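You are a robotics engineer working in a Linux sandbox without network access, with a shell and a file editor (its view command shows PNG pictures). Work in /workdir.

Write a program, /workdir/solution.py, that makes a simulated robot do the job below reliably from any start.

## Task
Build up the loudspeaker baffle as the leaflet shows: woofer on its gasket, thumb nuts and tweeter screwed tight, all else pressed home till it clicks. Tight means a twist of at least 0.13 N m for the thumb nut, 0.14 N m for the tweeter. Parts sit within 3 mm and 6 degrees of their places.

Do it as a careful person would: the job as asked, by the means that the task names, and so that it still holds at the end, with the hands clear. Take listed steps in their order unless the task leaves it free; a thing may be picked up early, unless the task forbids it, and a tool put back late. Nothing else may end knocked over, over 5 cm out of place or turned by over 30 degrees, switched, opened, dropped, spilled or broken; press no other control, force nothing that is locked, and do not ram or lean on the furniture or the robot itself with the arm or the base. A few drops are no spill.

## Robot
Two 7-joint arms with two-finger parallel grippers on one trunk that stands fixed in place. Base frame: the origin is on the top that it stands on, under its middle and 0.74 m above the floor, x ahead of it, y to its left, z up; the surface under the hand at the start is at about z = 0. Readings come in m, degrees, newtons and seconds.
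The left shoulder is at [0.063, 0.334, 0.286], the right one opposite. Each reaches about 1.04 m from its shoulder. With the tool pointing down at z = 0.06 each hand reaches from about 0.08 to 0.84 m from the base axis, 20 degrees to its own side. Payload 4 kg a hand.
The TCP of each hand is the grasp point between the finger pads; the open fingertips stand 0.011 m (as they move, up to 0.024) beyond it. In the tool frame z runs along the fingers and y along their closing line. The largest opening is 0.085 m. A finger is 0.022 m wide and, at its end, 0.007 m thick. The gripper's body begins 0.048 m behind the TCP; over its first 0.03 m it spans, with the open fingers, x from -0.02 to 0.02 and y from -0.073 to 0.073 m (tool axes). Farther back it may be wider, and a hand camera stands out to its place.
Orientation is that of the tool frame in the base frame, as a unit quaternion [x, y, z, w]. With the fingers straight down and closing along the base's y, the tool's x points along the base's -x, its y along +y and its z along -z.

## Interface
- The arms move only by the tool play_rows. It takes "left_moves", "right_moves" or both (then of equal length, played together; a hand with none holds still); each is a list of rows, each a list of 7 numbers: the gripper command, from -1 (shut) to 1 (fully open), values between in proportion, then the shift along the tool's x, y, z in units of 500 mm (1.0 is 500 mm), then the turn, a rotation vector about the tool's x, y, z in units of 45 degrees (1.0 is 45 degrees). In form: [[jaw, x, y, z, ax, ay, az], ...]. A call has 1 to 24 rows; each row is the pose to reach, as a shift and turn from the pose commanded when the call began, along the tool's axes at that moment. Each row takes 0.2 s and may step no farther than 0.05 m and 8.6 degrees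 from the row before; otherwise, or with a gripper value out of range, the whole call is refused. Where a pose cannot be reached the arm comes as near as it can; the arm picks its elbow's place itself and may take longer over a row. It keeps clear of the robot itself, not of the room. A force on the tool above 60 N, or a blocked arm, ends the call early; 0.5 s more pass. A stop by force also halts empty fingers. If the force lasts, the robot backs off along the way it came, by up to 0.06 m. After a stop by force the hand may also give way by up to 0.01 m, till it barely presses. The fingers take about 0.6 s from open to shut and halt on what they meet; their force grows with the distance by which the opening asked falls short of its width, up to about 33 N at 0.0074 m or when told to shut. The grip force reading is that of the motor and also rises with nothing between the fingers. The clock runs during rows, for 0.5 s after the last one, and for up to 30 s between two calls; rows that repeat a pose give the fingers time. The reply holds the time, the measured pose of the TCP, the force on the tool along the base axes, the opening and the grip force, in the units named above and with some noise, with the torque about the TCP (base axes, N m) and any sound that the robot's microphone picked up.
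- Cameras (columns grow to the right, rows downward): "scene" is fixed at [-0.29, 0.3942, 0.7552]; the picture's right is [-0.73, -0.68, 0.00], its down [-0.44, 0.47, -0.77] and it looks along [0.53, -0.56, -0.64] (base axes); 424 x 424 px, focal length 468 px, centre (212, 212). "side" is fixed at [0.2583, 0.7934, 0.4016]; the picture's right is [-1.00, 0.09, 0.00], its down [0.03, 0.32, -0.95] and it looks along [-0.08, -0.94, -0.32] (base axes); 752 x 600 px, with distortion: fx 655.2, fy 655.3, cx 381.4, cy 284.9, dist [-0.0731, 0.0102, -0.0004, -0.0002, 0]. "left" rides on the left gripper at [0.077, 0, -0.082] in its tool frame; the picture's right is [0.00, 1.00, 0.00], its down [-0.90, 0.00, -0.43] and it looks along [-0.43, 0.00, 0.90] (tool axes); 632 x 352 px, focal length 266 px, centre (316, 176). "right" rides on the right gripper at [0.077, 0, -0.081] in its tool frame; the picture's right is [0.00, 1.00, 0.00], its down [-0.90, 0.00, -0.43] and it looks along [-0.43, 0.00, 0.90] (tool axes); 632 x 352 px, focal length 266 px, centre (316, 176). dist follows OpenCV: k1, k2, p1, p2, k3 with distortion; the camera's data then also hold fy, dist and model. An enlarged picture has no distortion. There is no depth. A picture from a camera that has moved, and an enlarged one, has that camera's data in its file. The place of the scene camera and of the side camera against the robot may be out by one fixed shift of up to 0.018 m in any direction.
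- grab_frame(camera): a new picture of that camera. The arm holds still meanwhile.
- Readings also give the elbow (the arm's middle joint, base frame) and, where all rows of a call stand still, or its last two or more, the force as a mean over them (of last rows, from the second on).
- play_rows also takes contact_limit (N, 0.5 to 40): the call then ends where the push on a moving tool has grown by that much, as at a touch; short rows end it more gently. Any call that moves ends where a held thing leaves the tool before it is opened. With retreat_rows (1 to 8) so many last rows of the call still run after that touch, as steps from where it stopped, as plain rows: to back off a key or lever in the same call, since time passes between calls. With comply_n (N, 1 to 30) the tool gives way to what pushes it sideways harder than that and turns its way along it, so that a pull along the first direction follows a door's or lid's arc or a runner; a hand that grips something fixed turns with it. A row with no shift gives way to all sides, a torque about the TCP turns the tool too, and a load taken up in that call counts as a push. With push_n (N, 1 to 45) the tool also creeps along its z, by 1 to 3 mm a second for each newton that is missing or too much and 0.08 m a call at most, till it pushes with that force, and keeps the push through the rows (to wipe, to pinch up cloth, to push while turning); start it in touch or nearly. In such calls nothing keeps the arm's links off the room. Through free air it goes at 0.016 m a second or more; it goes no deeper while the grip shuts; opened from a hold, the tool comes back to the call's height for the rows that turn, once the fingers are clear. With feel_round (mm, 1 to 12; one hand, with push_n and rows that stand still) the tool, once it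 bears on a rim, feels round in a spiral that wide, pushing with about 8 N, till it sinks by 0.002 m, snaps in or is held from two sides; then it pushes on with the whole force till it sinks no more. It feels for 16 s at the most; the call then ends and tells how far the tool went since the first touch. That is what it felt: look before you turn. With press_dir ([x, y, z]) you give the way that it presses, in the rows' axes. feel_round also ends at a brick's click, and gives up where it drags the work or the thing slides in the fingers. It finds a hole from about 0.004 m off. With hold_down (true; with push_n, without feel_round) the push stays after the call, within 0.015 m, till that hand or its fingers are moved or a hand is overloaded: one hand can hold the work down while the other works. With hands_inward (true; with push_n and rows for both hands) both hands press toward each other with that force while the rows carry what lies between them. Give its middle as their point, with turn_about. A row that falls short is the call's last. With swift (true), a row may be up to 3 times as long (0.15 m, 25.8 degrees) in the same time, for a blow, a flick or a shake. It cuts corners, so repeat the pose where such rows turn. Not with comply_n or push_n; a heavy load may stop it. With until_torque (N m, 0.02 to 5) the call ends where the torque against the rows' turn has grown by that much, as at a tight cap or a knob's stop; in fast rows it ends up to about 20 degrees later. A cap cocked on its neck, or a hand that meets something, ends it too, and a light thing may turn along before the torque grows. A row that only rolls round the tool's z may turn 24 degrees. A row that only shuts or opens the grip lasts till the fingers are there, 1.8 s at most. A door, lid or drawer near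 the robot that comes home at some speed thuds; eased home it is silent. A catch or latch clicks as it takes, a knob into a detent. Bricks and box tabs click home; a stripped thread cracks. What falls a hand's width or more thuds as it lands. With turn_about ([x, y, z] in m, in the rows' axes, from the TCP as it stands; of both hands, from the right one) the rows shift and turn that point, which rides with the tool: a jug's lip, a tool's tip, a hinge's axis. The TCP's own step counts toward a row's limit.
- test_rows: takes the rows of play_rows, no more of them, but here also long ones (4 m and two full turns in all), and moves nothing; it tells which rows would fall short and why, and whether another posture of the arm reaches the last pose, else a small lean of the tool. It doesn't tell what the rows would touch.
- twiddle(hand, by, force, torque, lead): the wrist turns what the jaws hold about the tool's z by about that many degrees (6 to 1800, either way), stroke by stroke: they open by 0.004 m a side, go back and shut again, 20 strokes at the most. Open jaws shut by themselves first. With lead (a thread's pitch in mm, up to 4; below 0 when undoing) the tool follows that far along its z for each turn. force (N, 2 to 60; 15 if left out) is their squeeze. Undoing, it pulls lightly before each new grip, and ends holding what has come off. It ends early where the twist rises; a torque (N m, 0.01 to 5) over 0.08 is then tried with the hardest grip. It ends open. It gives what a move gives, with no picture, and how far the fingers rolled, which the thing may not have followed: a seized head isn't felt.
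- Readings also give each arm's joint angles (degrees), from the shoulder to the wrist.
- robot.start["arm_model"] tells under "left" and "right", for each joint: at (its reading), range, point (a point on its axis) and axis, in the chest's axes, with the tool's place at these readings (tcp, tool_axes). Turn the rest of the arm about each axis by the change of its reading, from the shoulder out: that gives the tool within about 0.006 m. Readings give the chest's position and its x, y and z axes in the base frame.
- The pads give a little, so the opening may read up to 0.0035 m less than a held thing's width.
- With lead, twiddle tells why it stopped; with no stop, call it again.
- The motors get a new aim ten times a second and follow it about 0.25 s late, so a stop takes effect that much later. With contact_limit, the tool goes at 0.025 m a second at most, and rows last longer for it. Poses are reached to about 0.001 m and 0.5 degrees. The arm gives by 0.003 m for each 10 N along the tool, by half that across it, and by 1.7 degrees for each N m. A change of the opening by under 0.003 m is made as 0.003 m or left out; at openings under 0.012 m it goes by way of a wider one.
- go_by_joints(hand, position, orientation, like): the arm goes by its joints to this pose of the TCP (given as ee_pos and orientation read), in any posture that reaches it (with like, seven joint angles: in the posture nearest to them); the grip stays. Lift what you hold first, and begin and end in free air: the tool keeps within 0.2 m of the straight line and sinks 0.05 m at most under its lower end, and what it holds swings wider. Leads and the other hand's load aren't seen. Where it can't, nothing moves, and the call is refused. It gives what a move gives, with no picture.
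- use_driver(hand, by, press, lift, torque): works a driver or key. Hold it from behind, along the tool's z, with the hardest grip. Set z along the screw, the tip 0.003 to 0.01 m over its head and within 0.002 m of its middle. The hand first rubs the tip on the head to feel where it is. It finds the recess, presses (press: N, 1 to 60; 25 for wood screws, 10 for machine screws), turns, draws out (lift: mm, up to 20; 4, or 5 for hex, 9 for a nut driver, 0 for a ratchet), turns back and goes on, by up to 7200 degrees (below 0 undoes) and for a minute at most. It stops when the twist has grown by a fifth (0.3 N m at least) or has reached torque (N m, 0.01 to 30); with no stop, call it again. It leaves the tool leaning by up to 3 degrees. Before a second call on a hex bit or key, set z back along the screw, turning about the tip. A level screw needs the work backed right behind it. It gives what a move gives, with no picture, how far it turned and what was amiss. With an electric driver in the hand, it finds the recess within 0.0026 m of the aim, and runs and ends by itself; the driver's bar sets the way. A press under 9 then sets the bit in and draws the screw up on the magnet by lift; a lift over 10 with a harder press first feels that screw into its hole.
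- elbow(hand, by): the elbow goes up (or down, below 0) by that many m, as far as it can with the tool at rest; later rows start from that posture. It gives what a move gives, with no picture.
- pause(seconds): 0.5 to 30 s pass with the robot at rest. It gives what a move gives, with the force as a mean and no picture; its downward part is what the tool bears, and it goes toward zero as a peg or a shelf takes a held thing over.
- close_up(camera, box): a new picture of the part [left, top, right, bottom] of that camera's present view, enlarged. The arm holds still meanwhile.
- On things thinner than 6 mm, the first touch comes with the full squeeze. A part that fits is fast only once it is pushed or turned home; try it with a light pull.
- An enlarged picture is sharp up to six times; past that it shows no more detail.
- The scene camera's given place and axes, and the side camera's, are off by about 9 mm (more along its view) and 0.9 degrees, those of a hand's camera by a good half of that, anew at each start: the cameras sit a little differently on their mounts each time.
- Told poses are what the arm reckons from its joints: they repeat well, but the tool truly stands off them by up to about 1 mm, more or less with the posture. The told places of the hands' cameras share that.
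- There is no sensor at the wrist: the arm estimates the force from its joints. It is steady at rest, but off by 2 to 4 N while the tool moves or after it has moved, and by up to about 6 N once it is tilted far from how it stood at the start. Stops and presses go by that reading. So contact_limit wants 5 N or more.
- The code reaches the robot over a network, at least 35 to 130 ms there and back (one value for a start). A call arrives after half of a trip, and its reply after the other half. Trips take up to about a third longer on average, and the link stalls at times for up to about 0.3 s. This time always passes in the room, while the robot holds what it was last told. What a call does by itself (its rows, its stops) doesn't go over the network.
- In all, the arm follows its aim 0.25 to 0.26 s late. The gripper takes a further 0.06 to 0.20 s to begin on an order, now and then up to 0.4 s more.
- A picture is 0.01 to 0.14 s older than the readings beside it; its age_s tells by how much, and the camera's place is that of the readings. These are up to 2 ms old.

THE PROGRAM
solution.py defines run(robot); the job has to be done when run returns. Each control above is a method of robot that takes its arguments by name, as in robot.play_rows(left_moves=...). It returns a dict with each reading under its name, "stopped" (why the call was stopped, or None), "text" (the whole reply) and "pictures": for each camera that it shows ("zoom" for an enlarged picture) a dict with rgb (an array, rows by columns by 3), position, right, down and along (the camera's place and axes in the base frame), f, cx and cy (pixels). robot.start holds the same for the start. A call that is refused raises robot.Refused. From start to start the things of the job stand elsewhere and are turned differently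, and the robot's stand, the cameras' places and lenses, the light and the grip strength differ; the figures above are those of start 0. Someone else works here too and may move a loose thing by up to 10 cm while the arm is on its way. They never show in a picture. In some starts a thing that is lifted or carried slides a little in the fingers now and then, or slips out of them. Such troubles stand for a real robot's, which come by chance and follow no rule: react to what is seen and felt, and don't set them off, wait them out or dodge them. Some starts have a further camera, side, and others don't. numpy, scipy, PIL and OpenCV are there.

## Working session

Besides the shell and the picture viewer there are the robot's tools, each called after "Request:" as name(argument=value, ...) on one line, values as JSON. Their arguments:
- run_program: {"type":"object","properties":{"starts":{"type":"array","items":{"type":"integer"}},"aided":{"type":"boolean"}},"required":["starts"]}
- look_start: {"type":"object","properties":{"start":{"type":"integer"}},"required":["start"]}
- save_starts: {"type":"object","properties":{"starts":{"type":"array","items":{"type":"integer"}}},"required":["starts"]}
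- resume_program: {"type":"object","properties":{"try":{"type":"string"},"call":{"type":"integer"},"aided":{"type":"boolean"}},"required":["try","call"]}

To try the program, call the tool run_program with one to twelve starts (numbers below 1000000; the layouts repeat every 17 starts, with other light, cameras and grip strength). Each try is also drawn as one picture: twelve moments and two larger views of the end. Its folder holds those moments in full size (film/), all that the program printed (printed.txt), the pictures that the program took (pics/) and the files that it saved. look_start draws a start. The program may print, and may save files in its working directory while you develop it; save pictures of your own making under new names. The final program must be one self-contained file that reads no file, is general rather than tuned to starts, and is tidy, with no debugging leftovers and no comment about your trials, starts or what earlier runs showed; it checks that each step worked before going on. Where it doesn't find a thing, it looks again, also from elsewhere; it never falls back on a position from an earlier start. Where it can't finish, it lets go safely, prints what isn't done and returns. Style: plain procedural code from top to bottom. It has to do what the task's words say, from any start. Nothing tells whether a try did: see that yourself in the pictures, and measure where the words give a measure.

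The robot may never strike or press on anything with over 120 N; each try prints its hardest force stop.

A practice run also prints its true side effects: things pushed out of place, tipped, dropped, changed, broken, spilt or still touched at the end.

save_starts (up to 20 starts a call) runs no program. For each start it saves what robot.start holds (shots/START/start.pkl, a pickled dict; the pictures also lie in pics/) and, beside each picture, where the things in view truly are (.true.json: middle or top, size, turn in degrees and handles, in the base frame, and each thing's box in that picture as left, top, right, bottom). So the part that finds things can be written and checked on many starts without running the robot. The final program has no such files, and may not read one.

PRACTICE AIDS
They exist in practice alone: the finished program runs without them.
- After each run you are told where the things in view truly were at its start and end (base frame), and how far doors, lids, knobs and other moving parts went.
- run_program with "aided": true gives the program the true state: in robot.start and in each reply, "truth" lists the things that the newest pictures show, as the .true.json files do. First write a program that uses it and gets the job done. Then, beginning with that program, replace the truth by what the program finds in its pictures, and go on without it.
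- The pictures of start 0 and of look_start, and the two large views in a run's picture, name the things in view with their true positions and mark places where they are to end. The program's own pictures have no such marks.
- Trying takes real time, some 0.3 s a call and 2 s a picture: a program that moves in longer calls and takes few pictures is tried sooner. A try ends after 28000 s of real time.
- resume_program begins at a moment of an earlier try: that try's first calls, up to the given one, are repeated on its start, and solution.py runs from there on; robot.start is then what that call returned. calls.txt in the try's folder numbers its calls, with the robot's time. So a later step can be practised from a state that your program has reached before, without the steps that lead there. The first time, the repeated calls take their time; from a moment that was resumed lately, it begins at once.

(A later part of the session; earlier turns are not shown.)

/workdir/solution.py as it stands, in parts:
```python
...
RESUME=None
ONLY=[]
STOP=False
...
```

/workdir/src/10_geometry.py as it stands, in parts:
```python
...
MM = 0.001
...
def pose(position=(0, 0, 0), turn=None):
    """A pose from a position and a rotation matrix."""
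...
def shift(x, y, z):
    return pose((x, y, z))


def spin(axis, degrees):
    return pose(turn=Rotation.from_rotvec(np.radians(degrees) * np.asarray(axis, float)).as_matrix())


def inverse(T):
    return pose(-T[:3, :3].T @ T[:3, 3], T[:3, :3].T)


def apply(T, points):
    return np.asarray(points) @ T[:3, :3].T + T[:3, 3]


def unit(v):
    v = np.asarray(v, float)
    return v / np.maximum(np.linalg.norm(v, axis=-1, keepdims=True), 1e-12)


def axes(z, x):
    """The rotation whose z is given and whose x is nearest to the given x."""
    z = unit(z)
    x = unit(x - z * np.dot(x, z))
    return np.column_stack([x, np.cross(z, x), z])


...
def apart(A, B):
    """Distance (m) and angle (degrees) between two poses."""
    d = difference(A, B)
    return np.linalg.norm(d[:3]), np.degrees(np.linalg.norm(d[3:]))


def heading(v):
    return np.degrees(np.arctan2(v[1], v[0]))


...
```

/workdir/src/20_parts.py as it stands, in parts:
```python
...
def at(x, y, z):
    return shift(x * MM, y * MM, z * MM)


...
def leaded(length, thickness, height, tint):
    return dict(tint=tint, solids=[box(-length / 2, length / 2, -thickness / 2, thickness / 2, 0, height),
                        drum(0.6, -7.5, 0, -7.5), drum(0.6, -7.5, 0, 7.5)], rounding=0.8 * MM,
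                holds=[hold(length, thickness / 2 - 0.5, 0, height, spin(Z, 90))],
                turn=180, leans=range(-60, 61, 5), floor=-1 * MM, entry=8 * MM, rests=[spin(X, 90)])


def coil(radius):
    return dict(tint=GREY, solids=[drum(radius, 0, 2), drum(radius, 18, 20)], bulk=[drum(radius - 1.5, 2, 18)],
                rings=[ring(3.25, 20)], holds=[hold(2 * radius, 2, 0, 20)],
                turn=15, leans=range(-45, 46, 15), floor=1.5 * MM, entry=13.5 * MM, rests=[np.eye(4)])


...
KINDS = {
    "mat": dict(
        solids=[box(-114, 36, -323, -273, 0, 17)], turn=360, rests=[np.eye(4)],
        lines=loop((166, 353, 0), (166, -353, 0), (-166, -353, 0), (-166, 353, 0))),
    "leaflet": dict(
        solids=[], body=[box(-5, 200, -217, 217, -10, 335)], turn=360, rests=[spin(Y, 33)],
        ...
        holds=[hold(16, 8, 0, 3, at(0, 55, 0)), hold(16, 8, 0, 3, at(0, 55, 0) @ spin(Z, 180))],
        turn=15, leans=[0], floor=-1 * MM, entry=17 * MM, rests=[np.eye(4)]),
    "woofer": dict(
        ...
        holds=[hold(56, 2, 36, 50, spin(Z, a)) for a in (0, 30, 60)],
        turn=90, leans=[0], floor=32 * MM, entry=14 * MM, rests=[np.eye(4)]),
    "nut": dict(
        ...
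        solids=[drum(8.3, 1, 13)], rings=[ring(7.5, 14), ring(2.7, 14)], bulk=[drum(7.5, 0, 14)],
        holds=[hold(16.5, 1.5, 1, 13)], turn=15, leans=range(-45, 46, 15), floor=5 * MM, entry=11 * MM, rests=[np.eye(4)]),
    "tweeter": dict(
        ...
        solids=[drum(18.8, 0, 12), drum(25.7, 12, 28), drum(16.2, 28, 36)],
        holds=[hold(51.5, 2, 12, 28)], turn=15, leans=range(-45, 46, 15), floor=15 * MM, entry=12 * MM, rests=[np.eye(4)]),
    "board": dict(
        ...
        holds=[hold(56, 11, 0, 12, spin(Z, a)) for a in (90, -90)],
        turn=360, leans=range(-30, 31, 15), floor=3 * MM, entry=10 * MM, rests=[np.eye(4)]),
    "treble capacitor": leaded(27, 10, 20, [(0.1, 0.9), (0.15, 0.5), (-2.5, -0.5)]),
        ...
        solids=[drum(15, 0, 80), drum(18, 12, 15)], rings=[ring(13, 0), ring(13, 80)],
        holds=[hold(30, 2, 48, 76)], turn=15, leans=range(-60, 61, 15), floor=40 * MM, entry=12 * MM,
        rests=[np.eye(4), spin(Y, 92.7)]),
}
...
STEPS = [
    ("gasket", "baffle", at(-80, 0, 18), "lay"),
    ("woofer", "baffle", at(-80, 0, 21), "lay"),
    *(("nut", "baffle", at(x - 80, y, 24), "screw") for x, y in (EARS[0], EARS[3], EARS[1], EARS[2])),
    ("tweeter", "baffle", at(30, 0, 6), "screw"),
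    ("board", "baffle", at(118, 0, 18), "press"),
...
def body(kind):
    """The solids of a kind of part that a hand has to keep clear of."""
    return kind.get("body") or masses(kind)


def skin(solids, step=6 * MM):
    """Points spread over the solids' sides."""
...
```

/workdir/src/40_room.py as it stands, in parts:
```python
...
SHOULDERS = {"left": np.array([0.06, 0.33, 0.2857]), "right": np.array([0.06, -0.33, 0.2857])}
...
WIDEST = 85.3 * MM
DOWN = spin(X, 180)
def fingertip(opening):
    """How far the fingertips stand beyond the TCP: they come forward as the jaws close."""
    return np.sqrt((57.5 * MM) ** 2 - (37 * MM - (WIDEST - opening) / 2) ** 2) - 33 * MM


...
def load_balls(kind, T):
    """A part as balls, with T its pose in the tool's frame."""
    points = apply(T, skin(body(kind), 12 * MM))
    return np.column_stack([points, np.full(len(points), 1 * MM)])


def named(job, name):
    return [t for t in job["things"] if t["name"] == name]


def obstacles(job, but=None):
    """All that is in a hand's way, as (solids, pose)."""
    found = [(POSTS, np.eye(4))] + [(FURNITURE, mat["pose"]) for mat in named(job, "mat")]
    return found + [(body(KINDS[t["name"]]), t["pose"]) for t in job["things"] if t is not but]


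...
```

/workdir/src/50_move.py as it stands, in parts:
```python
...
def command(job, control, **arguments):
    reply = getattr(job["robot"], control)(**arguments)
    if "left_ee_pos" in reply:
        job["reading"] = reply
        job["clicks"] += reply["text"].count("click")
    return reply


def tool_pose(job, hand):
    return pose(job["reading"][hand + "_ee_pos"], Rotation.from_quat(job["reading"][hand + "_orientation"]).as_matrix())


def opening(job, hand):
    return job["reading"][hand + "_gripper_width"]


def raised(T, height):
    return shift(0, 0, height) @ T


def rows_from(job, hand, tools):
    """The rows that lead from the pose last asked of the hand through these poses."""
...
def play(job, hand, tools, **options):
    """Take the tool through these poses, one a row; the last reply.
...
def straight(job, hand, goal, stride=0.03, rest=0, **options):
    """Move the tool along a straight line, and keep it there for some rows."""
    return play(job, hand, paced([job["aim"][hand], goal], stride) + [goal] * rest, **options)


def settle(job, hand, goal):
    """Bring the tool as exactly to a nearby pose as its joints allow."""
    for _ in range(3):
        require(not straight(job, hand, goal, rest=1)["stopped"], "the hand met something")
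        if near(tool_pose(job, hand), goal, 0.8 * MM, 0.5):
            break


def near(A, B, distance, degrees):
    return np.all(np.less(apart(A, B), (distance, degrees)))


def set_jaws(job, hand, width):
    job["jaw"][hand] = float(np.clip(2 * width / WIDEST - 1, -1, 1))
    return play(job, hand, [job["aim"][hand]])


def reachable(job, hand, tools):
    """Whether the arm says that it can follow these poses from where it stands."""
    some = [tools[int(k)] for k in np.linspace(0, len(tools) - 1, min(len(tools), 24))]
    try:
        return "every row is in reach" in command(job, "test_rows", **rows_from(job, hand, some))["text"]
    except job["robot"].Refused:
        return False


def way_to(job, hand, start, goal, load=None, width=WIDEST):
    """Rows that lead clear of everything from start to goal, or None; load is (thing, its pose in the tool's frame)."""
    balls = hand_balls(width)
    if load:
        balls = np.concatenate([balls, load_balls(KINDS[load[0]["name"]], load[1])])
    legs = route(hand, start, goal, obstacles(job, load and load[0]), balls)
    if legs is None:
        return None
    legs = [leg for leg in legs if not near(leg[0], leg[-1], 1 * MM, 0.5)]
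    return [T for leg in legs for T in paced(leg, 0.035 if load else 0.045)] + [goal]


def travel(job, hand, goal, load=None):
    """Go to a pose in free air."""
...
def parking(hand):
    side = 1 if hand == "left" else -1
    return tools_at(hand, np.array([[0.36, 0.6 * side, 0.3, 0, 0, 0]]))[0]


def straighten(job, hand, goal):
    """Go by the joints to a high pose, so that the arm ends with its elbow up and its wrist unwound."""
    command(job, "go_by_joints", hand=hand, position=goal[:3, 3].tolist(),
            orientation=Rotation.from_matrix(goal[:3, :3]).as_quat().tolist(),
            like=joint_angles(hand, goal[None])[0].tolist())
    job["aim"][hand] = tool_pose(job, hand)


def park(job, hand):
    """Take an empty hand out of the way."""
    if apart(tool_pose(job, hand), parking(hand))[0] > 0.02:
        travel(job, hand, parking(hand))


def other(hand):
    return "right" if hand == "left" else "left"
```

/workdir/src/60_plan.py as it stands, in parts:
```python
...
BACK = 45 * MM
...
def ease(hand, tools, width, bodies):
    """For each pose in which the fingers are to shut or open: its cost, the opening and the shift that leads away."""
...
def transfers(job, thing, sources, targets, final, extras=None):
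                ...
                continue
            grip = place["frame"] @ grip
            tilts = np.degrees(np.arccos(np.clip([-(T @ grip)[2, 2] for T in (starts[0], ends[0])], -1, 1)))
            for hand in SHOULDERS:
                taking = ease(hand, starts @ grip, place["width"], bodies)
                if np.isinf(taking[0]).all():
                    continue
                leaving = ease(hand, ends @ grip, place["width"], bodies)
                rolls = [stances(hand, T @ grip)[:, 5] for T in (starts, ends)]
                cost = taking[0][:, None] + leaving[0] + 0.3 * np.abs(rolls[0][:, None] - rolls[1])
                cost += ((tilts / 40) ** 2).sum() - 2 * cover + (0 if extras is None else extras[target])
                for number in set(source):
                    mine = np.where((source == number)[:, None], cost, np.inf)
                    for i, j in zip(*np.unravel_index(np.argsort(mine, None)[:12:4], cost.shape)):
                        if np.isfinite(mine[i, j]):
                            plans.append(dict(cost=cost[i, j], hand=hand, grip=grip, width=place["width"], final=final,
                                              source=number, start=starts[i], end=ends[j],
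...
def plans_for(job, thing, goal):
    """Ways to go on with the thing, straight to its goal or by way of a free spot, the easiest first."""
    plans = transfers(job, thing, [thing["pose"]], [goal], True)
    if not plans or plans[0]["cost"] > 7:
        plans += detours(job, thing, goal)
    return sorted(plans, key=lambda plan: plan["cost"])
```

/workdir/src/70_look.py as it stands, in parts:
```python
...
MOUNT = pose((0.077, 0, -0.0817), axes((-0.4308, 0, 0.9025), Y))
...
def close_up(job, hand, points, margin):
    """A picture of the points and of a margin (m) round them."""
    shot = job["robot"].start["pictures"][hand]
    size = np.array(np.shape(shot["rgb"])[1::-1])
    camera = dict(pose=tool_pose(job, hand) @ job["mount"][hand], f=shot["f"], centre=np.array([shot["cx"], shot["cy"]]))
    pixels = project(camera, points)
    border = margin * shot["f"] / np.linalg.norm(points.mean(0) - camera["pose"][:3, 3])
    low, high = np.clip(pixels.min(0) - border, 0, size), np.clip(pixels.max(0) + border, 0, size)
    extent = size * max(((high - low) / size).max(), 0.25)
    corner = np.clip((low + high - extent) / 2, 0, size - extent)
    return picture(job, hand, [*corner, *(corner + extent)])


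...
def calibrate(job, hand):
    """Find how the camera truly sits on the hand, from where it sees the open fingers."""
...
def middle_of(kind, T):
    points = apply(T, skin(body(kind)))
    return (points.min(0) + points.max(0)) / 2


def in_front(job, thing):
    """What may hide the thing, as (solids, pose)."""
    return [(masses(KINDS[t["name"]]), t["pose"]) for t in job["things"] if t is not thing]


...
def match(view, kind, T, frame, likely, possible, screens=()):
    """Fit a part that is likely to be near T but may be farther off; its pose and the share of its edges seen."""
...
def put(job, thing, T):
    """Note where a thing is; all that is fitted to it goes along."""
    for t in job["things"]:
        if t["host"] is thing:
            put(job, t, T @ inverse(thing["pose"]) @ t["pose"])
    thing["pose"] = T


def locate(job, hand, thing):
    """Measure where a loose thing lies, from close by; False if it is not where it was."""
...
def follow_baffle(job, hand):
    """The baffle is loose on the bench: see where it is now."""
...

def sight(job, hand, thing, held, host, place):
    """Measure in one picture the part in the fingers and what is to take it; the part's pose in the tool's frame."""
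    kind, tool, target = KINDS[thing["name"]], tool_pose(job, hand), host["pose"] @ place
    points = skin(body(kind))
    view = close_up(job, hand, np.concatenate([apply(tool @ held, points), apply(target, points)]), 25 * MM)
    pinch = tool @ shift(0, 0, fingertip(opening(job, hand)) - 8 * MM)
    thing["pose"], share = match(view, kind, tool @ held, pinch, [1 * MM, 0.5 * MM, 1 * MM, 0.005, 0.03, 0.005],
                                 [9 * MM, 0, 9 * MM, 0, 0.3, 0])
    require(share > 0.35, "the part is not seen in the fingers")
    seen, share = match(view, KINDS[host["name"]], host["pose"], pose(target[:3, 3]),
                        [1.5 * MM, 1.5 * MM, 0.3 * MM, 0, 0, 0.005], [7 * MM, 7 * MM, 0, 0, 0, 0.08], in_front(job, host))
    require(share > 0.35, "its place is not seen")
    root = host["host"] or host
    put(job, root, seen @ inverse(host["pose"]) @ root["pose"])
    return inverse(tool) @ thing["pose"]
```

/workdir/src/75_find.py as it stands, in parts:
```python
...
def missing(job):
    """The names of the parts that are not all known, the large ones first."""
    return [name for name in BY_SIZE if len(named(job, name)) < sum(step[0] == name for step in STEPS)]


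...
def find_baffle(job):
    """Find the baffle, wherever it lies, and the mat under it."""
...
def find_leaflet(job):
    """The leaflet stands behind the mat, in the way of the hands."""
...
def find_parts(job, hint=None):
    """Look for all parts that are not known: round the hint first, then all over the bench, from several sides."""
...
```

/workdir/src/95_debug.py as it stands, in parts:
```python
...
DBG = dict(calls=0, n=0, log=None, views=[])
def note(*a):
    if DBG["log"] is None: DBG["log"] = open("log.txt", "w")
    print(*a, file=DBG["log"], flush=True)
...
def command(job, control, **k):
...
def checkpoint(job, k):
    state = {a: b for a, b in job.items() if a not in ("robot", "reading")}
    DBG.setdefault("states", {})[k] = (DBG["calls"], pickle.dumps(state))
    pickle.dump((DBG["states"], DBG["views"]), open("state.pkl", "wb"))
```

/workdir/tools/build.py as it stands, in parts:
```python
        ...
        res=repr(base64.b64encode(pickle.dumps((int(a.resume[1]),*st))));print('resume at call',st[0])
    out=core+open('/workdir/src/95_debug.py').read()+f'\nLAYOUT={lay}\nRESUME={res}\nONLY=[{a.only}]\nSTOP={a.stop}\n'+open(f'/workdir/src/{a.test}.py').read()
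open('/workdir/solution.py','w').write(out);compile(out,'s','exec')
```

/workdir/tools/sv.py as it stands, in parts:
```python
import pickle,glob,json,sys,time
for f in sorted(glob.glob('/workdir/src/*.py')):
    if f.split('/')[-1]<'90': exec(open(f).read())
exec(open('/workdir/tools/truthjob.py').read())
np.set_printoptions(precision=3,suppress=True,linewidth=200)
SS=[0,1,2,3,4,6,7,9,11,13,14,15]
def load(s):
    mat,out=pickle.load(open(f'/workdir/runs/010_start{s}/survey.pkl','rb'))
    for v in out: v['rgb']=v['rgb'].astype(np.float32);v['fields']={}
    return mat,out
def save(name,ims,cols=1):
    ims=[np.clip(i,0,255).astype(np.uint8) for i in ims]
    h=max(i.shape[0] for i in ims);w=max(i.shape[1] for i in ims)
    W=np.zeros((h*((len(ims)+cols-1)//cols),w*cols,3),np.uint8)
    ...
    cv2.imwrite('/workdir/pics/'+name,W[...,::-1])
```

```bash
cd /workdir && python - <<'EOF'
p='src/70_look.py';s=open(p).read()
i=s.index('def sight(')
s=s[:i]+'''def see_load(job, view, load):
    """Measure how the part sits in the fingers."""
    tool = tool_pose(job, load["hand"])
    pinch = tool @ shift(0, 0, fingertip(opening(job, load["hand"])) - 8 * MM)
    T, share = match(view, KINDS[load["thing"]["name"]], tool @ load["held"], pinch,
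                     [1 * MM, 0.5 * MM, 1 * MM, 0.005, 0.03, 0.005], [9 * MM, 0, 9 * MM, 0, 0.3, 0])
    require(share > 0.35, "the part is not seen in the fingers")
    load["thing"]["pose"], load["held"] = T, inverse(tool) @ T


def see_host(job, view, host, place):
    """Measure where the thing is that takes a part; False if it is not where it was."""
    T, share = match(view, KINDS[host["name"]], host["pose"], pose((host["pose"] @ place)[:3, 3]),
                     [1.5 * MM, 1.5 * MM, 0.7 * MM, 0, 0, 0.005], [7 * MM, 7 * MM, 0, 0, 0, 0.08], in_front(job, host))
    if share > 0.35:
        root = host["host"] or host
        put(job, root, T @ inverse(host["pose"]) @ root["pose"])
    return share > 0.35


def see_in_place(job, hand, thing, host, place):
    """Measure a part that has been set on its place: its offset from there, or None if it is not seen there."""
    kind = KINDS[thing["name"]]
    follow_baffle(job, hand)
    view = close_up(job, hand, apply(thing["pose"], skin(body(kind))), 30 * MM)
    see_host(job, view, host, place)
    T, share = match(view, kind, thing["pose"], pose(thing["pose"][:3, 3]), [0.4 * MM, 0.4 * MM, 3 * MM, 0.01, 0.01, 0],
                     [0, 0, 6 * MM, 0, 0, 0], in_front(job, thing))
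    return apply(inverse(host["pose"] @ place), T[:3, 3]) if share > 0.35 else None
'''
s=s.replace("max(((high - low) / size).max(), 0.25)","max(((high - low) / size).max(), 0.2)")
open(p,'w').write(s)

p='src/50_move.py';s=open(p).read()
s=s.replace('''        job["clicks"] += reply["text"].count("click")
''','''        job["clicks"] += reply["text"].count("snap") + reply["text"].count("click")
''')
s=s.replace('''        if near(tool_pose(job, hand), goal, 0.8 * MM, 0.5):
            break
''','''        if near(tool_pose(job, hand), goal, 0.8 * MM, 0.5):
            break
    require(near(tool_pose(job, hand), goal, 2.5 * MM, 2), "the hand fell short")
''')
s=s.replace('''load is (thing, its pose in the tool's frame)."""''','''load is what the hand carries."""''')
s=s.replace('load_balls(KINDS[load[0]["name"]], load[1])','load_balls(KINDS[load["thing"]["name"]], load["held"])').replace("load and load[0]",'load and load["thing"]')
s=s.replace('''    if apart(tool_pose(job, hand), parking(hand))[0] > 0.02:
        travel(job, hand, parking(hand))
''','''    if apart(tool_pose(job, hand), parking(hand))[0] > 0.02:
        travel(job, hand, parking(hand))
    if abs(job["reading"][hand + "_joint angles"][2]) > 25:
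        straighten(job, hand, parking(hand))
''')
open(p,'w').write(s)

p='src/20_parts.py';s=open(p).read()
s=s.replace("floor=-1 * MM, entry=8 * MM, rests=[spin(X, 90)])","floor=-1 * MM, entry=7.5 * MM, seat=1.5 * MM, top=height * MM,\n                rests=[spin(X, 90)])")
s=s.replace("entry=13.5 * MM, rests","entry=13.5 * MM, seat=1.5 * MM, top=20 * MM, rests")
s=s.replace("entry=17 * MM, rests","entry=17 * MM, seat=0, rests")
s=s.replace("entry=14 * MM, rests","entry=14 * MM, seat=0, rests")
s=s.replace("entry=11 * MM, rests","entry=11 * MM, seat=4.7 * MM, pitch=0.8, rests")
s=s.replace("floor=15 * MM, entry=12 * MM, rests","floor=15 * MM, entry=12 * MM, seat=4.5 * MM, pitch=2.3, rests")
s=s.replace("entry=10 * MM, rests","entry=10 * MM, seat=1.5 * MM, top=12 * MM, rests")
s=s.replace("floor=40 * MM, entry=12 * MM,\n","floor=40 * MM, entry=12 * MM, seat=1.5 * MM, top=80 * MM, span=21 * MM,\n")
open(p,'w').write(s)

p='src/60_plan.py';s=open(p).read()
s=s.replace('''                rolls = [''','''                eyes = unit((ends @ grip @ MOUNT)[:, :3, 3] - ends[:, :3, 3])
                leaving[0][:] += 1.5 * final / np.maximum(eyes[:, 2], 0.1)
                rolls = [''')
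s=s.replace('plans[0]["cost"] > 7','plans[0]["cost"] > 10')
open(p,'w').write(s)
EOF
cat > src/80_work.py <<'EOF'


# ---------------------------------------------------------------- taking a part and setting it down

def note_exit(job, hand, gap, away):
    """Before the hand goes into a tight place, note how it gets out: the opening, the direction and the height."""
    job["exit"][hand] = gap, away, job["aim"][hand][2, 3]


def back_out(job, hand):
    _, away, height = job["exit"].pop(hand)
    goal = pose(away * max(height - job["aim"][hand][2, 3], 0) / away[2]) @ job["aim"][hand]
    require(not straight(job, hand, goal, 0.02)["stopped"], "the hand was stopped as it drew back")
    if not near(tool_pose(job, hand), goal, 3 * MM, 2):
        settle(job, hand, goal)


def let_go(job, hand):
    set_jaws(job, hand, job["exit"][hand][0])
    job["load"] = None
    back_out(job, hand)


def holds(job, load):
    return -4.5 * MM < opening(job, load["hand"]) - load["width"] < 2 * MM


def forget(job, thing, place):
    """The thing is not where it was thought to be; it has to be looked for round that place."""
    job["things"] = [t for t in job["things"] if t is not thing]
    job["hint"] = np.array([place[0], place[1], 0])


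def workable(job, thing, plan):
    """Whether there are clear ways for a plan, and the arm says that it can go them."""
    hand, grip, kind = plan["hand"], plan["grip"], KINDS[thing["name"]]
    grasp, end = plan["start"] @ grip, plan["end"] @ grip
    above, over = pose(plan["taking"][1]) @ grasp, raised(end, kind["entry"] + 10 * MM)
    there = way_to(job, hand, job["aim"][hand], above)
    onward = there and way_to(job, hand, above, over, dict(thing=thing, held=inverse(grip)), plan["width"])
    if not onward:
        return False
    park(job, other(hand))
    return reachable(job, hand, sample(there, 10) + [grasp, above] + sample(onward, 10) + [end, pose(plan["leaving"][1]) @ end])


def choose(job, name, goal, failed):
    """The loose part of that name that is easiest to bring to the goal, and the plan for it."""
    loose = [t for t in named(job, name) if not t["host"]]
    require(loose, "no %s is to be seen" % name)
    options = [(plan["cost"] + 4 * sum(near(plan["start"] @ plan["grip"], T, 0.03, 20) for T in failed), t, plan)
               for t in loose for plan in plans_for(job, t, goal)]
    options.sort(key=lambda option: option[0])
    for again in (False, True):
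        for _, thing, plan in options[:25]:
            if workable(job, thing, plan):
                return thing, plan
        for hand in SHOULDERS:
            park(job, hand)
    require(False, "no way to take the " + name)


def take(job, thing, plan):
    """Pick the thing up; it is the job's load from then on."""
    hand, (gap, away) = plan["hand"], plan["taking"]
    thing["pose"] = plan["start"]
    job["jaw"][hand] = 1.0
    travel(job, hand, pose(away) @ thing["pose"] @ plan["grip"])
    if not locate(job, hand, thing):
        forget(job, thing, thing["pose"][:3, 3])
        require(False, "the part is not where it was")
    goal = thing["pose"] @ plan["grip"]
    note_exit(job, hand, gap, away)
    set_jaws(job, hand, gap)
    settle(job, hand, pose(0.8 * away) @ goal)
    require(not straight(job, hand, goal, contact_limit=7)["stopped"], "the fingers met something")
    set_jaws(job, hand, 0)
    held = inverse(tool_pose(job, hand)) @ thing["pose"]
    held[1, 3] = inverse(plan["grip"])[1, 3]
    job["load"] = dict(plan, thing=thing, held=held, start=thing["pose"])
    require(holds(job, job["load"]), "the fingers did not get the part")
    back_out(job, hand)


def set_down(job, end, ground, leaving):
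    """Lay the load on the bench, in the given pose."""
    load = job["load"]
    hand, thing, (gap, away) = load["hand"], load["thing"], leaving
    travel(job, hand, pose(away) @ end @ inverse(load["held"]), load)
    note_exit(job, hand, gap, away)
    try:
        see_load(job, close_up(job, hand, apply(pose(away) @ end, skin(body(KINDS[thing["name"]]))), 20 * MM), load)
    except RuntimeError:
        require(holds(job, load), "the part has left the fingers")
    goal = end @ inverse(load["held"])
    if not straight(job, hand, raised(goal, 6 * MM), contact_limit=6)["stopped"]:
        straight(job, hand, raised(goal, -2 * MM), 1 * MM, contact_limit=5)
    thing.update(pose=end, ground=ground)
    let_go(job, hand)


def recover(job):
    """After a broken-off attempt, get back to empty hands in free air."""
    load = job["load"]
    if load and holds(job, load):
        if load["hand"] in job["exit"]:
            back_out(job, load["hand"])
        set_down(job, load["start"], load["thing"]["ground"], load["taking"])
    elif load:
        forget(job, load["thing"], tool_pose(job, load["hand"])[:3, 3])
        job["load"] = None
    for hand in list(job["exit"]):
        let_go(job, hand)


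# ---------------------------------------------------------------- fitting a part

def line_up(job, host, place):
    """Hold the load just over its place, by sight; the tool's pose with the part right home."""
    load = job["load"]
    hand, kind = load["hand"], KINDS[load["thing"]["name"]]
    points = skin(body(kind))
    goal = host["pose"] @ place @ inverse(load["held"])
    for _ in range(3):
        settle(job, hand, raised(goal, kind["entry"] + 6 * MM))
        view = close_up(job, hand, np.concatenate([apply(T, points) for T in (
            tool_pose(job, hand) @ load["held"], host["pose"] @ place)]), 25 * MM)
        see_load(job, view, load)
        job["baffle_lost"] = not see_host(job, view, host, place)
        require(not job["baffle_lost"], "its place is not seen")
        before, goal = goal, host["pose"] @ place @ inverse(load["held"])
        if near(before, goal, 1.5 * MM, 1.5):
            break
    return goal


def lower(job, hand, goal, kind):
    """Lower the load gently; how far over the goal it comes to bear."""
    settle(job, hand, raised(goal, kind["entry"] + 2 * MM))
    straight(job, hand, raised(goal, -1 * MM), (kind["entry"] + 3 * MM) / 18, contact_limit=5)
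    return tool_pose(job, hand)[2, 3] - goal[2, 3]


def feel_in(job, hand, goal, kind):
    """Lower the load till it sits in its place, feeling round for the way in; False if it does not."""
    if lower(job, hand, goal, kind) > kind["seat"] + 2.5 * MM:
        tool = job["aim"][hand]
        play(job, hand, [tool] * 4, push_n=10, press_dir=(-tool[2, :3]).tolist(), feel_round=3)
    return tool_pose(job, hand)[2, 3] - goal[2, 3] < kind["seat"] + 2.5 * MM


def set_in(job, host, place):
    """Bring the load to its place and let go of it there."""
    load = job["load"]
    hand, thing = load["hand"], load["thing"]
    kind = KINDS[thing["name"]]
    place = place @ spin(Z, heading((inverse(host["pose"] @ place) @ load["end"])[:2, 0]))
    travel(job, hand, raised(load["end"], kind["entry"] + 10 * MM) @ inverse(load["held"]), load)
    note_exit(job, hand, load["leaving"][0], Z)
    for _ in range(3):
        if feel_in(job, hand, line_up(job, host, place), kind):
            job["exit"][hand] = *load["leaving"], job["aim"][hand][2, 3] + load["leaving"][1][2]
            thing.update(pose=raised(host["pose"] @ place, kind["seat"]), host=host)
            return let_go(job, hand)
    require(False, "the part does not go in")


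def stand_over(job, thing, tool, width):
    """Bring a hand upright over the thing, in any turn of the given tool pose; the hand."""
    tools = np.array([tool @ spin(Z, angle) for angle in range(0, 360, 15)])
    options = []
    for hand in SHOULDERS:
        costs, gaps, _ = ease(hand, tools, width, obstacles(job, thing))
        options += [(cost + np.dot(apart(job["aim"][hand], T), (3, 0.003)), hand, gap, raised(T, BACK))
                    for cost, gap, T in zip(costs, gaps, tools) if np.isfinite(cost)]
    for _, hand, gap, above in sorted(options, key=lambda option: option[0])[:30]:
        way = way_to(job, hand, job["aim"][hand], above)
        if way:
            park(job, other(hand))
            if reachable(job, hand, sample(way, 20) + [raised(above, -BACK)]):
                job["jaw"][hand] = 1.0
                travel(job, hand, above)
                note_exit(job, hand, gap, Z)
                return hand
    require(False, "no way to get over the " + thing["name"])


def check_in_place(job, hand, thing, host, place):
    """How high the thing stands over its place; one that is not there counts as loose again."""
    offset = see_in_place(job, hand, thing, host, place)
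    if offset is None or np.linalg.norm(offset[:2]) > 2.5 * MM:
        forget(job, thing, thing["pose"][:3, 3])
        require(False, "the part is not on its place")
    return offset[2]


def over_middle(job, hand, thing, height):
    """The tool's pose, turned as it is now, upright and at a height over the thing's origin."""
    return pose(apply(thing["pose"], height * Z), axes(-Z, job["aim"][hand][:3, 0]))


def press_home(job, thing, host, place):
    """Press on the part's top with the fingertips till it clicks."""
    kind = KINDS[thing["name"]]
    span = kind.get("span", 0)
    height = kind["top"] + fingertip(span)
    hand = stand_over(job, thing, thing["pose"] @ shift(0, 0, height) @ DOWN, span)
    check_in_place(job, hand, thing, host, place)
    touch = over_middle(job, hand, thing, height)
    set_jaws(job, hand, span)
    straight(job, hand, raised(touch, 0.8 * BACK))
    straight(job, hand, raised(touch, -3 * MM), 2 * MM, contact_limit=5)
    require(tool_pose(job, hand)[2, 3] < touch[2, 3] + 3 * MM, "the part stands too high to be pressed")
    for force in (20, 30, 40):
        if job["clicks"]:
            break
        straight(job, hand, raised(job["aim"][hand], -(force / 3 + 3) * MM), 1 * MM, contact_limit=force)
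    back_out(job, hand)
    require(job["clicks"], "the part does not click home")
    thing["pose"] = raised(thing["pose"], (host["pose"] @ place)[2, 3] - thing["pose"][2, 3])


def twiddle(job, hand, **arguments):
    reply = command(job, "twiddle", hand=hand, force=15, **arguments)
    job["aim"][hand] = tool_pose(job, hand)
    return reply


def screw_tight(job, thing, host, place):
    """Turn the part down its thread till it is tight."""
    kind = KINDS[thing["name"]]
    grip = kind["holds"][0]
    height = kind["floor"] + 2 * MM + fingertip(grip["width"])
    hand = stand_over(job, thing, thing["pose"] @ shift(0, 0, height) @ DOWN, grip["width"])
    check_in_place(job, hand, thing, host, place)
    goal = over_middle(job, hand, thing, height)
    set_jaws(job, hand, job["exit"][hand][0])
    settle(job, hand, raised(goal, 0.8 * BACK))
    require(not straight(job, hand, goal, contact_limit=7)["stopped"], "the fingers met something")
    tight = False
    for _ in range(5):
        tight = tight or "twist" in twiddle(job, hand, by=1800, torque=0.2, lead=kind["pitch"])["text"]
    let_go(job, hand)
    set_jaws(job, hand, WIDEST)
    left = check_in_place(job, hand, thing, host, place)
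    thing["pose"] = raised(thing["pose"], (host["pose"] @ place)[2, 3] + left - thing["pose"][2, 3])
    require(tight and left < 2 * MM, "the part is not down on its seat")


def attempt_step(job, name, host, place, how, failed):
    """Do what is still to be done of a step."""
    if job["baffle_lost"]:
        find_baffle(job)
        job["baffle_lost"] = False
    if missing(job) and job["hint"] is not None:
        hint, job["hint"] = job["hint"], None
        find_parts(job, hint)
    there = [t for t in named(job, name) if t["host"] and apart(t["pose"], host["pose"] @ place)[0] < 0.015]
    for _ in range(0 if there else 4):
        thing, plan = choose(job, name, host["pose"] @ place, failed)
        failed.append(plan["start"] @ plan["grip"])
        take(job, thing, plan)
        if plan["final"]:
            job["clicks"] = 0
            set_in(job, host, place)
            there = [thing]
            break
        set_down(job, plan["end"], 0, plan["leaving"])
    require(there, "the part cannot be taken the right way")
    if how == "screw":
        screw_tight(job, there[0], host, place)
    elif how == "press":
        press_home(job, there[0], host, place)
    else:
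        hand = min(SHOULDERS, key=lambda h: apart(job["aim"][h], there[0]["pose"])[0])
        set_jaws(job, hand, WIDEST)
        require(check_in_place(job, hand, there[0], host, place) < 2.5 * MM, "the part is not down on its seat")


def do_step(job, name, host, place, how):
    """Try a step till it is done; None then, else what stood in the way."""
    failed, trouble = [], None
    for _ in range(8):
        try:
            recover(job)
            return attempt_step(job, name, named(job, host)[0], place, how, failed)
        except (RuntimeError, job["robot"].Refused) as error:
            trouble = str(error)
    return trouble
EOF
cat > src/90_run.py <<'EOF'


# ---------------------------------------------------------------- the job

def get_ready(job):
    for hand in ("right", "left"):
        straighten(job, hand, parking(hand))
        calibrate(job, hand)
    find_baffle(job)
    find_leaflet(job)
    find_parts(job)


def new_job(robot):
    job = dict(robot=robot, reading=robot.start, jaw=dict(left=1.0, right=1.0), mount={}, things=[], exit={},
               load=None, hint=None, baffle_lost=False, clicks=0)
    job["aim"] = {hand: tool_pose(job, hand) for hand in SHOULDERS}
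    return job
EOF
python - <<'EOF'
p='/workdir/src/50_move.py';s=open(p).read()
s=s.replace('''def reachable(job, hand, tools):
    """Whether the arm says that it can follow these poses from where it stands."""
    some = [tools[int(k)] for k in np.linspace(0, len(tools) - 1, min(len(tools), 24))]
''','''def sample(tools, count):
    return [tools[round(k)] for k in np.linspace(0, len(tools) - 1, min(len(tools), count))]


def reachable(job, hand, tools):
    """Whether the arm says that it can follow these poses from where it stands."""
''').replace('**rows_from(job, hand, some))["text"]','**rows_from(job, hand, sample(tools, 24)))["text"]')
open(p,'w').write(s)
p='/workdir/src/95_debug.py';s=open(p).read()
s+='''
_require = require
def require(condition, what):
    if not condition: note("TROUBLE", what)
    _require(condition, what)
_take = take
def take(job, thing, plan):
    tl = lambda T: round(np.degrees(np.arccos(np.clip(-T[2, 2], -1, 1)))) * (1 if T[2, 0] > 0 else -1)
    note("PLAN", thing["name"], plan["hand"][0], "final" if plan["final"] else "detour", round(plan["cost"], 1), tl(plan["start"] @ plan["grip"]), tl(plan["end"] @ plan["grip"]), (plan["start"][:3, 3] * 1000).round().tolist())
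    return _take(job, thing, plan)
_lower = lower
def lower(job, hand, goal, kind):
    r = _lower(job, hand, goal, kind); note("LOWER %.1f" % (r * 1000)); return r
_see = see_in_place
def see_in_place(*a):
    r = _see(*a); note("SEAT", None if r is None else (r * 1000).round(1).tolist()); return r
_look_for = look_for
def look_for(job, hand, name, view, fallen):
    r = _look_for(job, hand, name, view, fallen)
    if r:
        t = named(job, name)[-1]; note("FOUND", name, (middle_of(KINDS[name], t["pose"]) * 1000).round().tolist(), t["pose"][2, :3].round(1).tolist())
    return r
'''
open(p,'w').write(s)
EOF
cat > src/99_test.py <<'EOF'
def run(robot):
    job = new_job(robot)
    first = 0
    if RESUME:
        first, DBG["calls"], state = pickle.loads(base64.b64decode(RESUME)); job.update(pickle.loads(state))
    else:
        get_ready(job)
        if missing(job): print("missing", missing(job))
    for k, step in enumerate(STEPS):
        if k < first or (ONLY and k not in ONLY): continue
        checkpoint(job, k); note("=== STEP", k, step[0])
        try: trouble = do_step(job, *step)
        except Exception: note(traceback.format_exc()); print("crash", k); break
        if trouble:
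            note("FAILED", trouble); print("failed", k, trouble)
            if STOP: break
            try: recover(job)
            except RuntimeError: break
    checkpoint(job, 99)
EOF
cat > src/96_map.py <<'EOF'
_feel_in = feel_in
def feel_in(job, hand, goal, kind):
    if "rounding" not in kind: return _feel_in(job, hand, goal, kind)
    load = job["load"]; P = goal @ load["held"]; ux, uy = P[:3, 0], P[:3, 1]
    if uy @ (job["mount"][hand][:3, 3] @ goal[:3, :3].T + goal[:3, 3] - P[:3, 3]) > 0: uy = -uy
    def probe(dx, dy):
        g = pose((dx * ux + dy * uy) * MM) @ goal
        settle(job, hand, raised(g, kind["entry"] + 2 * MM))
        r = straight(job, hand, raised(g, kind["entry"] - 3.5 * MM), 0.5 * MM, contact_limit=4)
        d = (tool_pose(job, hand)[:3, 3] - goal[:3, 3]) / MM
        note("PROBE", (dx, dy), "at %.1f %.1f z %.1f" % (d @ ux, d @ uy, d[2]), "stop" if r["stopped"] else "IN")
        straight(job, hand, raised(job["aim"][hand], kind["entry"] + 2 * MM - d[2] * MM))
        return not r["stopped"]
    hits = [dy for dy in (0, .6, -.6, 1.2, -1.2, 1.8, -1.8, 2.4, -2.4, 3, -3) if probe(0, dy)]
    dy = float(np.mean(hits)) if hits else 0
    hx = [dx for dx in (.5, -.5, 1, -1, 1.5, -1.5) if probe(dx, dy)] + ([0] if hits else [])
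    note("MAP", load["thing"]["name"], sorted(hits), sorted(hx))
    if not hx: return False
    g = pose((np.mean(hx) * ux + dy * uy) * MM) @ goal
    held = load["held"]; host = named(job, "board")[0]
    see_load(job, close_up(job, hand, apply(tool_pose(job, hand) @ held, skin(body(kind))), 25 * MM), load); load["held"] = held
    return lower(job, hand, g, kind) < kind["seat"] + 2.5 * MM
EOF
cat src/99_test.py >> src/96_map.py
cat > tools/truthjob2.py <<'EOF'
exec(open('/workdir/tools/sv.py').read())
def layout(s):
    th={}
    for f in glob.glob(f'/workdir/shots/{s}/pics/*.true.json'):
        for t in json.load(open(f))['things']: th[(t['name'],tuple(t['centre']))]=t
    things=[x for x in map(from_truth,th.values()) if x]
    if s==15: things.append(dict(name='nut',pose=shift(.076,.011,0),ground=0,host=None))
    g=[t for t in things if t['name']=='gasket'][0]
    things.append(dict(name='stand',pose=shift(0,0,-g['pose'][2,3])@g['pose']@spin(Z,45),ground=0,host=None))
    M=shift(*{2:(.372,-.294),3:(.322,-.044),4:(.372,-.294),5:(.372,-.294),8:(.372,-.194),16:(.372,-.044)}.get(s,(.372,-.094)),0)
    x,y,a={0:(167,-25,-.5),2:(177,4,1.8),7:(179,13,0),11:(187,-28,-2.4),14:(182,27,-1.5)}.get(s,(174,4,0))
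    things+=[dict(name='mat',pose=M,host=None),dict(name='leaflet',pose=M@at(x,y,0)@spin(Z,a)@spin(Y,33),host=None)]
    return dict(things=things)
EOF
cat > tools/plantest.py <<'EOF'
exec(open('/workdir/tools/truthjob2.py').read())
def tilt(T): return int(round(np.degrees(np.arccos(np.clip(-T[2,2],-1,1)))))*(1 if T[2,0]>0 else -1)
for s in map(int,sys.argv[1:]):
    job=layout(s);out=[];t0=time.time()
    for name,host,place,how in STEPS:
        c=[t for t in job['things'] if t['name']==name and not t['host']]
        if not c: out.append(name+':-');continue
        th=c[0];goal=[t for t in job['things'] if t['name']==host][0]['pose']@place;d=name[:4]+':';show=False
        for k in range(3):
            P=plans_for(job,th,goal);p=None
            for n,q in enumerate(P[:25]):
                a=pose(q['taking'][1])@q['start']@q['grip'];b=raised(q['end'],KINDS[name]['entry']+.01)@q['grip']
                if way_to(job,q['hand'],parking(q['hand']),a) and way_to(job,q['hand'],a,b,dict(thing=th,held=inverse(q['grip'])),q['width']): p=q;break
            if not p: d+='NONE%d(%.2f,%.2f)'%(len(P),*th['pose'][:2,3]);show=True;break
            d+='%s%d/%d(%.0f)%s'%(p['hand'][0].upper(),tilt(p['start']@p['grip']),tilt(p['end']@p['grip']),p['cost'],'#%d'%n if n else '')
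            show|=bool(n) or p['cost']>8 or not p['final'] or name[-2:]=='or'
            th['pose']=p['end'];th['ground']=0
            if p['final']: break
            d+='>'
        th['pose']=goal;th['host']=1
        if show: out.append(d)
    print(s,'%.0fs'%(time.time()-t0),' '.join(out),flush=True)
EOF
(python tools/plantest.py 0 1 2 3 4 5 6 7 8 > /tmp/p1.txt 2>&1 &  python tools/plantest.py 9 10 11 12 13 14 15 16 > /tmp/p2.txt 2>&1; wait); cat /tmp/p1.txt /tmp/p2.txt
```

```text
0 15s nut:NONE12(0.08,0.02) treb:L-30/60(5) bass:L-30/60(5) resi:L-45/45(6) tube:R-12/-12(8)#3>L-33/60(3)
1 19s treb:L-35/55(5) bass:R0/0(9)>L-35/55(5) resi:NONE0(0.15,-0.27) tube:NONE0(0.60,-0.36)
2 13s treb:R60/-30(9) bass:R60/-30(9) resi:R0/0(11)>R55/-35(8) tube:R12/12(7)#1>L-33/60(3)
3 13s nut:L30/30(4)#2 treb:L-30/60(6) bass:L-35/55(5) resi:L30/30(11)>L-45/45(5)
4 25s treb:R-15/-15(13)>R60/-30(8) bass:R-15/-15(12)>R60/-30(7) resi:R0/0(33)>R0/0(33)>R0/0(33)> tube:NONE0(0.64,-0.59) tube:L12/12(6)>L-33/60(3)
5 15s treb:R55/-35(8) bass:R15/15(12)>R60/-30(7) resi:NONE0(0.37,-0.63) tube:R-27/-27(13)>L-33/60(3)
6 14s treb:L-35/55(5) bass:R0/0(9)>L-35/55(5) resi:NONE0(0.32,-0.45)
7 18s treb:L45/45(20)>R55/-35(9) bass:R15/15(8)>L-35/55(5)#1 resi:L0/0(8)>L-45/45(5) larg:L-30/-30(4)#11
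8 15s treb:R60/-30(9) bass:L0/0(10)>L60/-30(7) resi:R0/0(11)>R60/-30(7)
9 23s treb:R-45/-45(18)>L-35/55(6) bass:L-35/55(6) resi:R-15/-15(10)>L-45/45(5) tube:R-27/-27(7)>R-33/60(3) tube:L3/3(6)>L-33/60(3)
10 16s treb:R0/0(9)#1>L-35/55(6) bass:R60/-30(9) resi:R15/15(10)#1>R50/-40(9)#5
11 15s treb:R-15/-15(9)>L-30/60(6) bass:R-30/-30(10)>L-35/55(4) resi:L-30/60(5)
12 23s treb:R0/0(9)>L-30/60(5) bass:R60/-30(7) resi:R-15/-15(10)>L-45/45(5) tube:R3/3(6)>R-33/60(3) tube:R27/27(8)>L-33/60(3)
13 25s nut:NONE30(0.10,-0.05) treb:R-15/-15(14)>L-35/55(5) bass:L15/15(9)>L-35/55(5) resi:L-30/60(6) tube:R-3/-3(6)>L-33/60(3) tube:R12/12(7)>NONE11(0.45,-0.34)
14 18s treb:NONE0(0.42,-0.37) bass:L-45/45(4) resi:R0/0(8)>L-30/60(5) tube:R3/3(6)>L-33/60(3)
15 12s nut:NONE11(0.08,0.01) treb:R60/-30(10) bass:L-30/60(7) resi:R-30/-30(10)>L-40/50(5) tube:NONE2(0.45,-0.41)
16 18s treb:L30/30(10)>L-35/55(5) bass:R-45/45(7) resi:L15/15(9)>L-35/55(5) tube:R-27/-27(8)#1>L-33/60(3)
```

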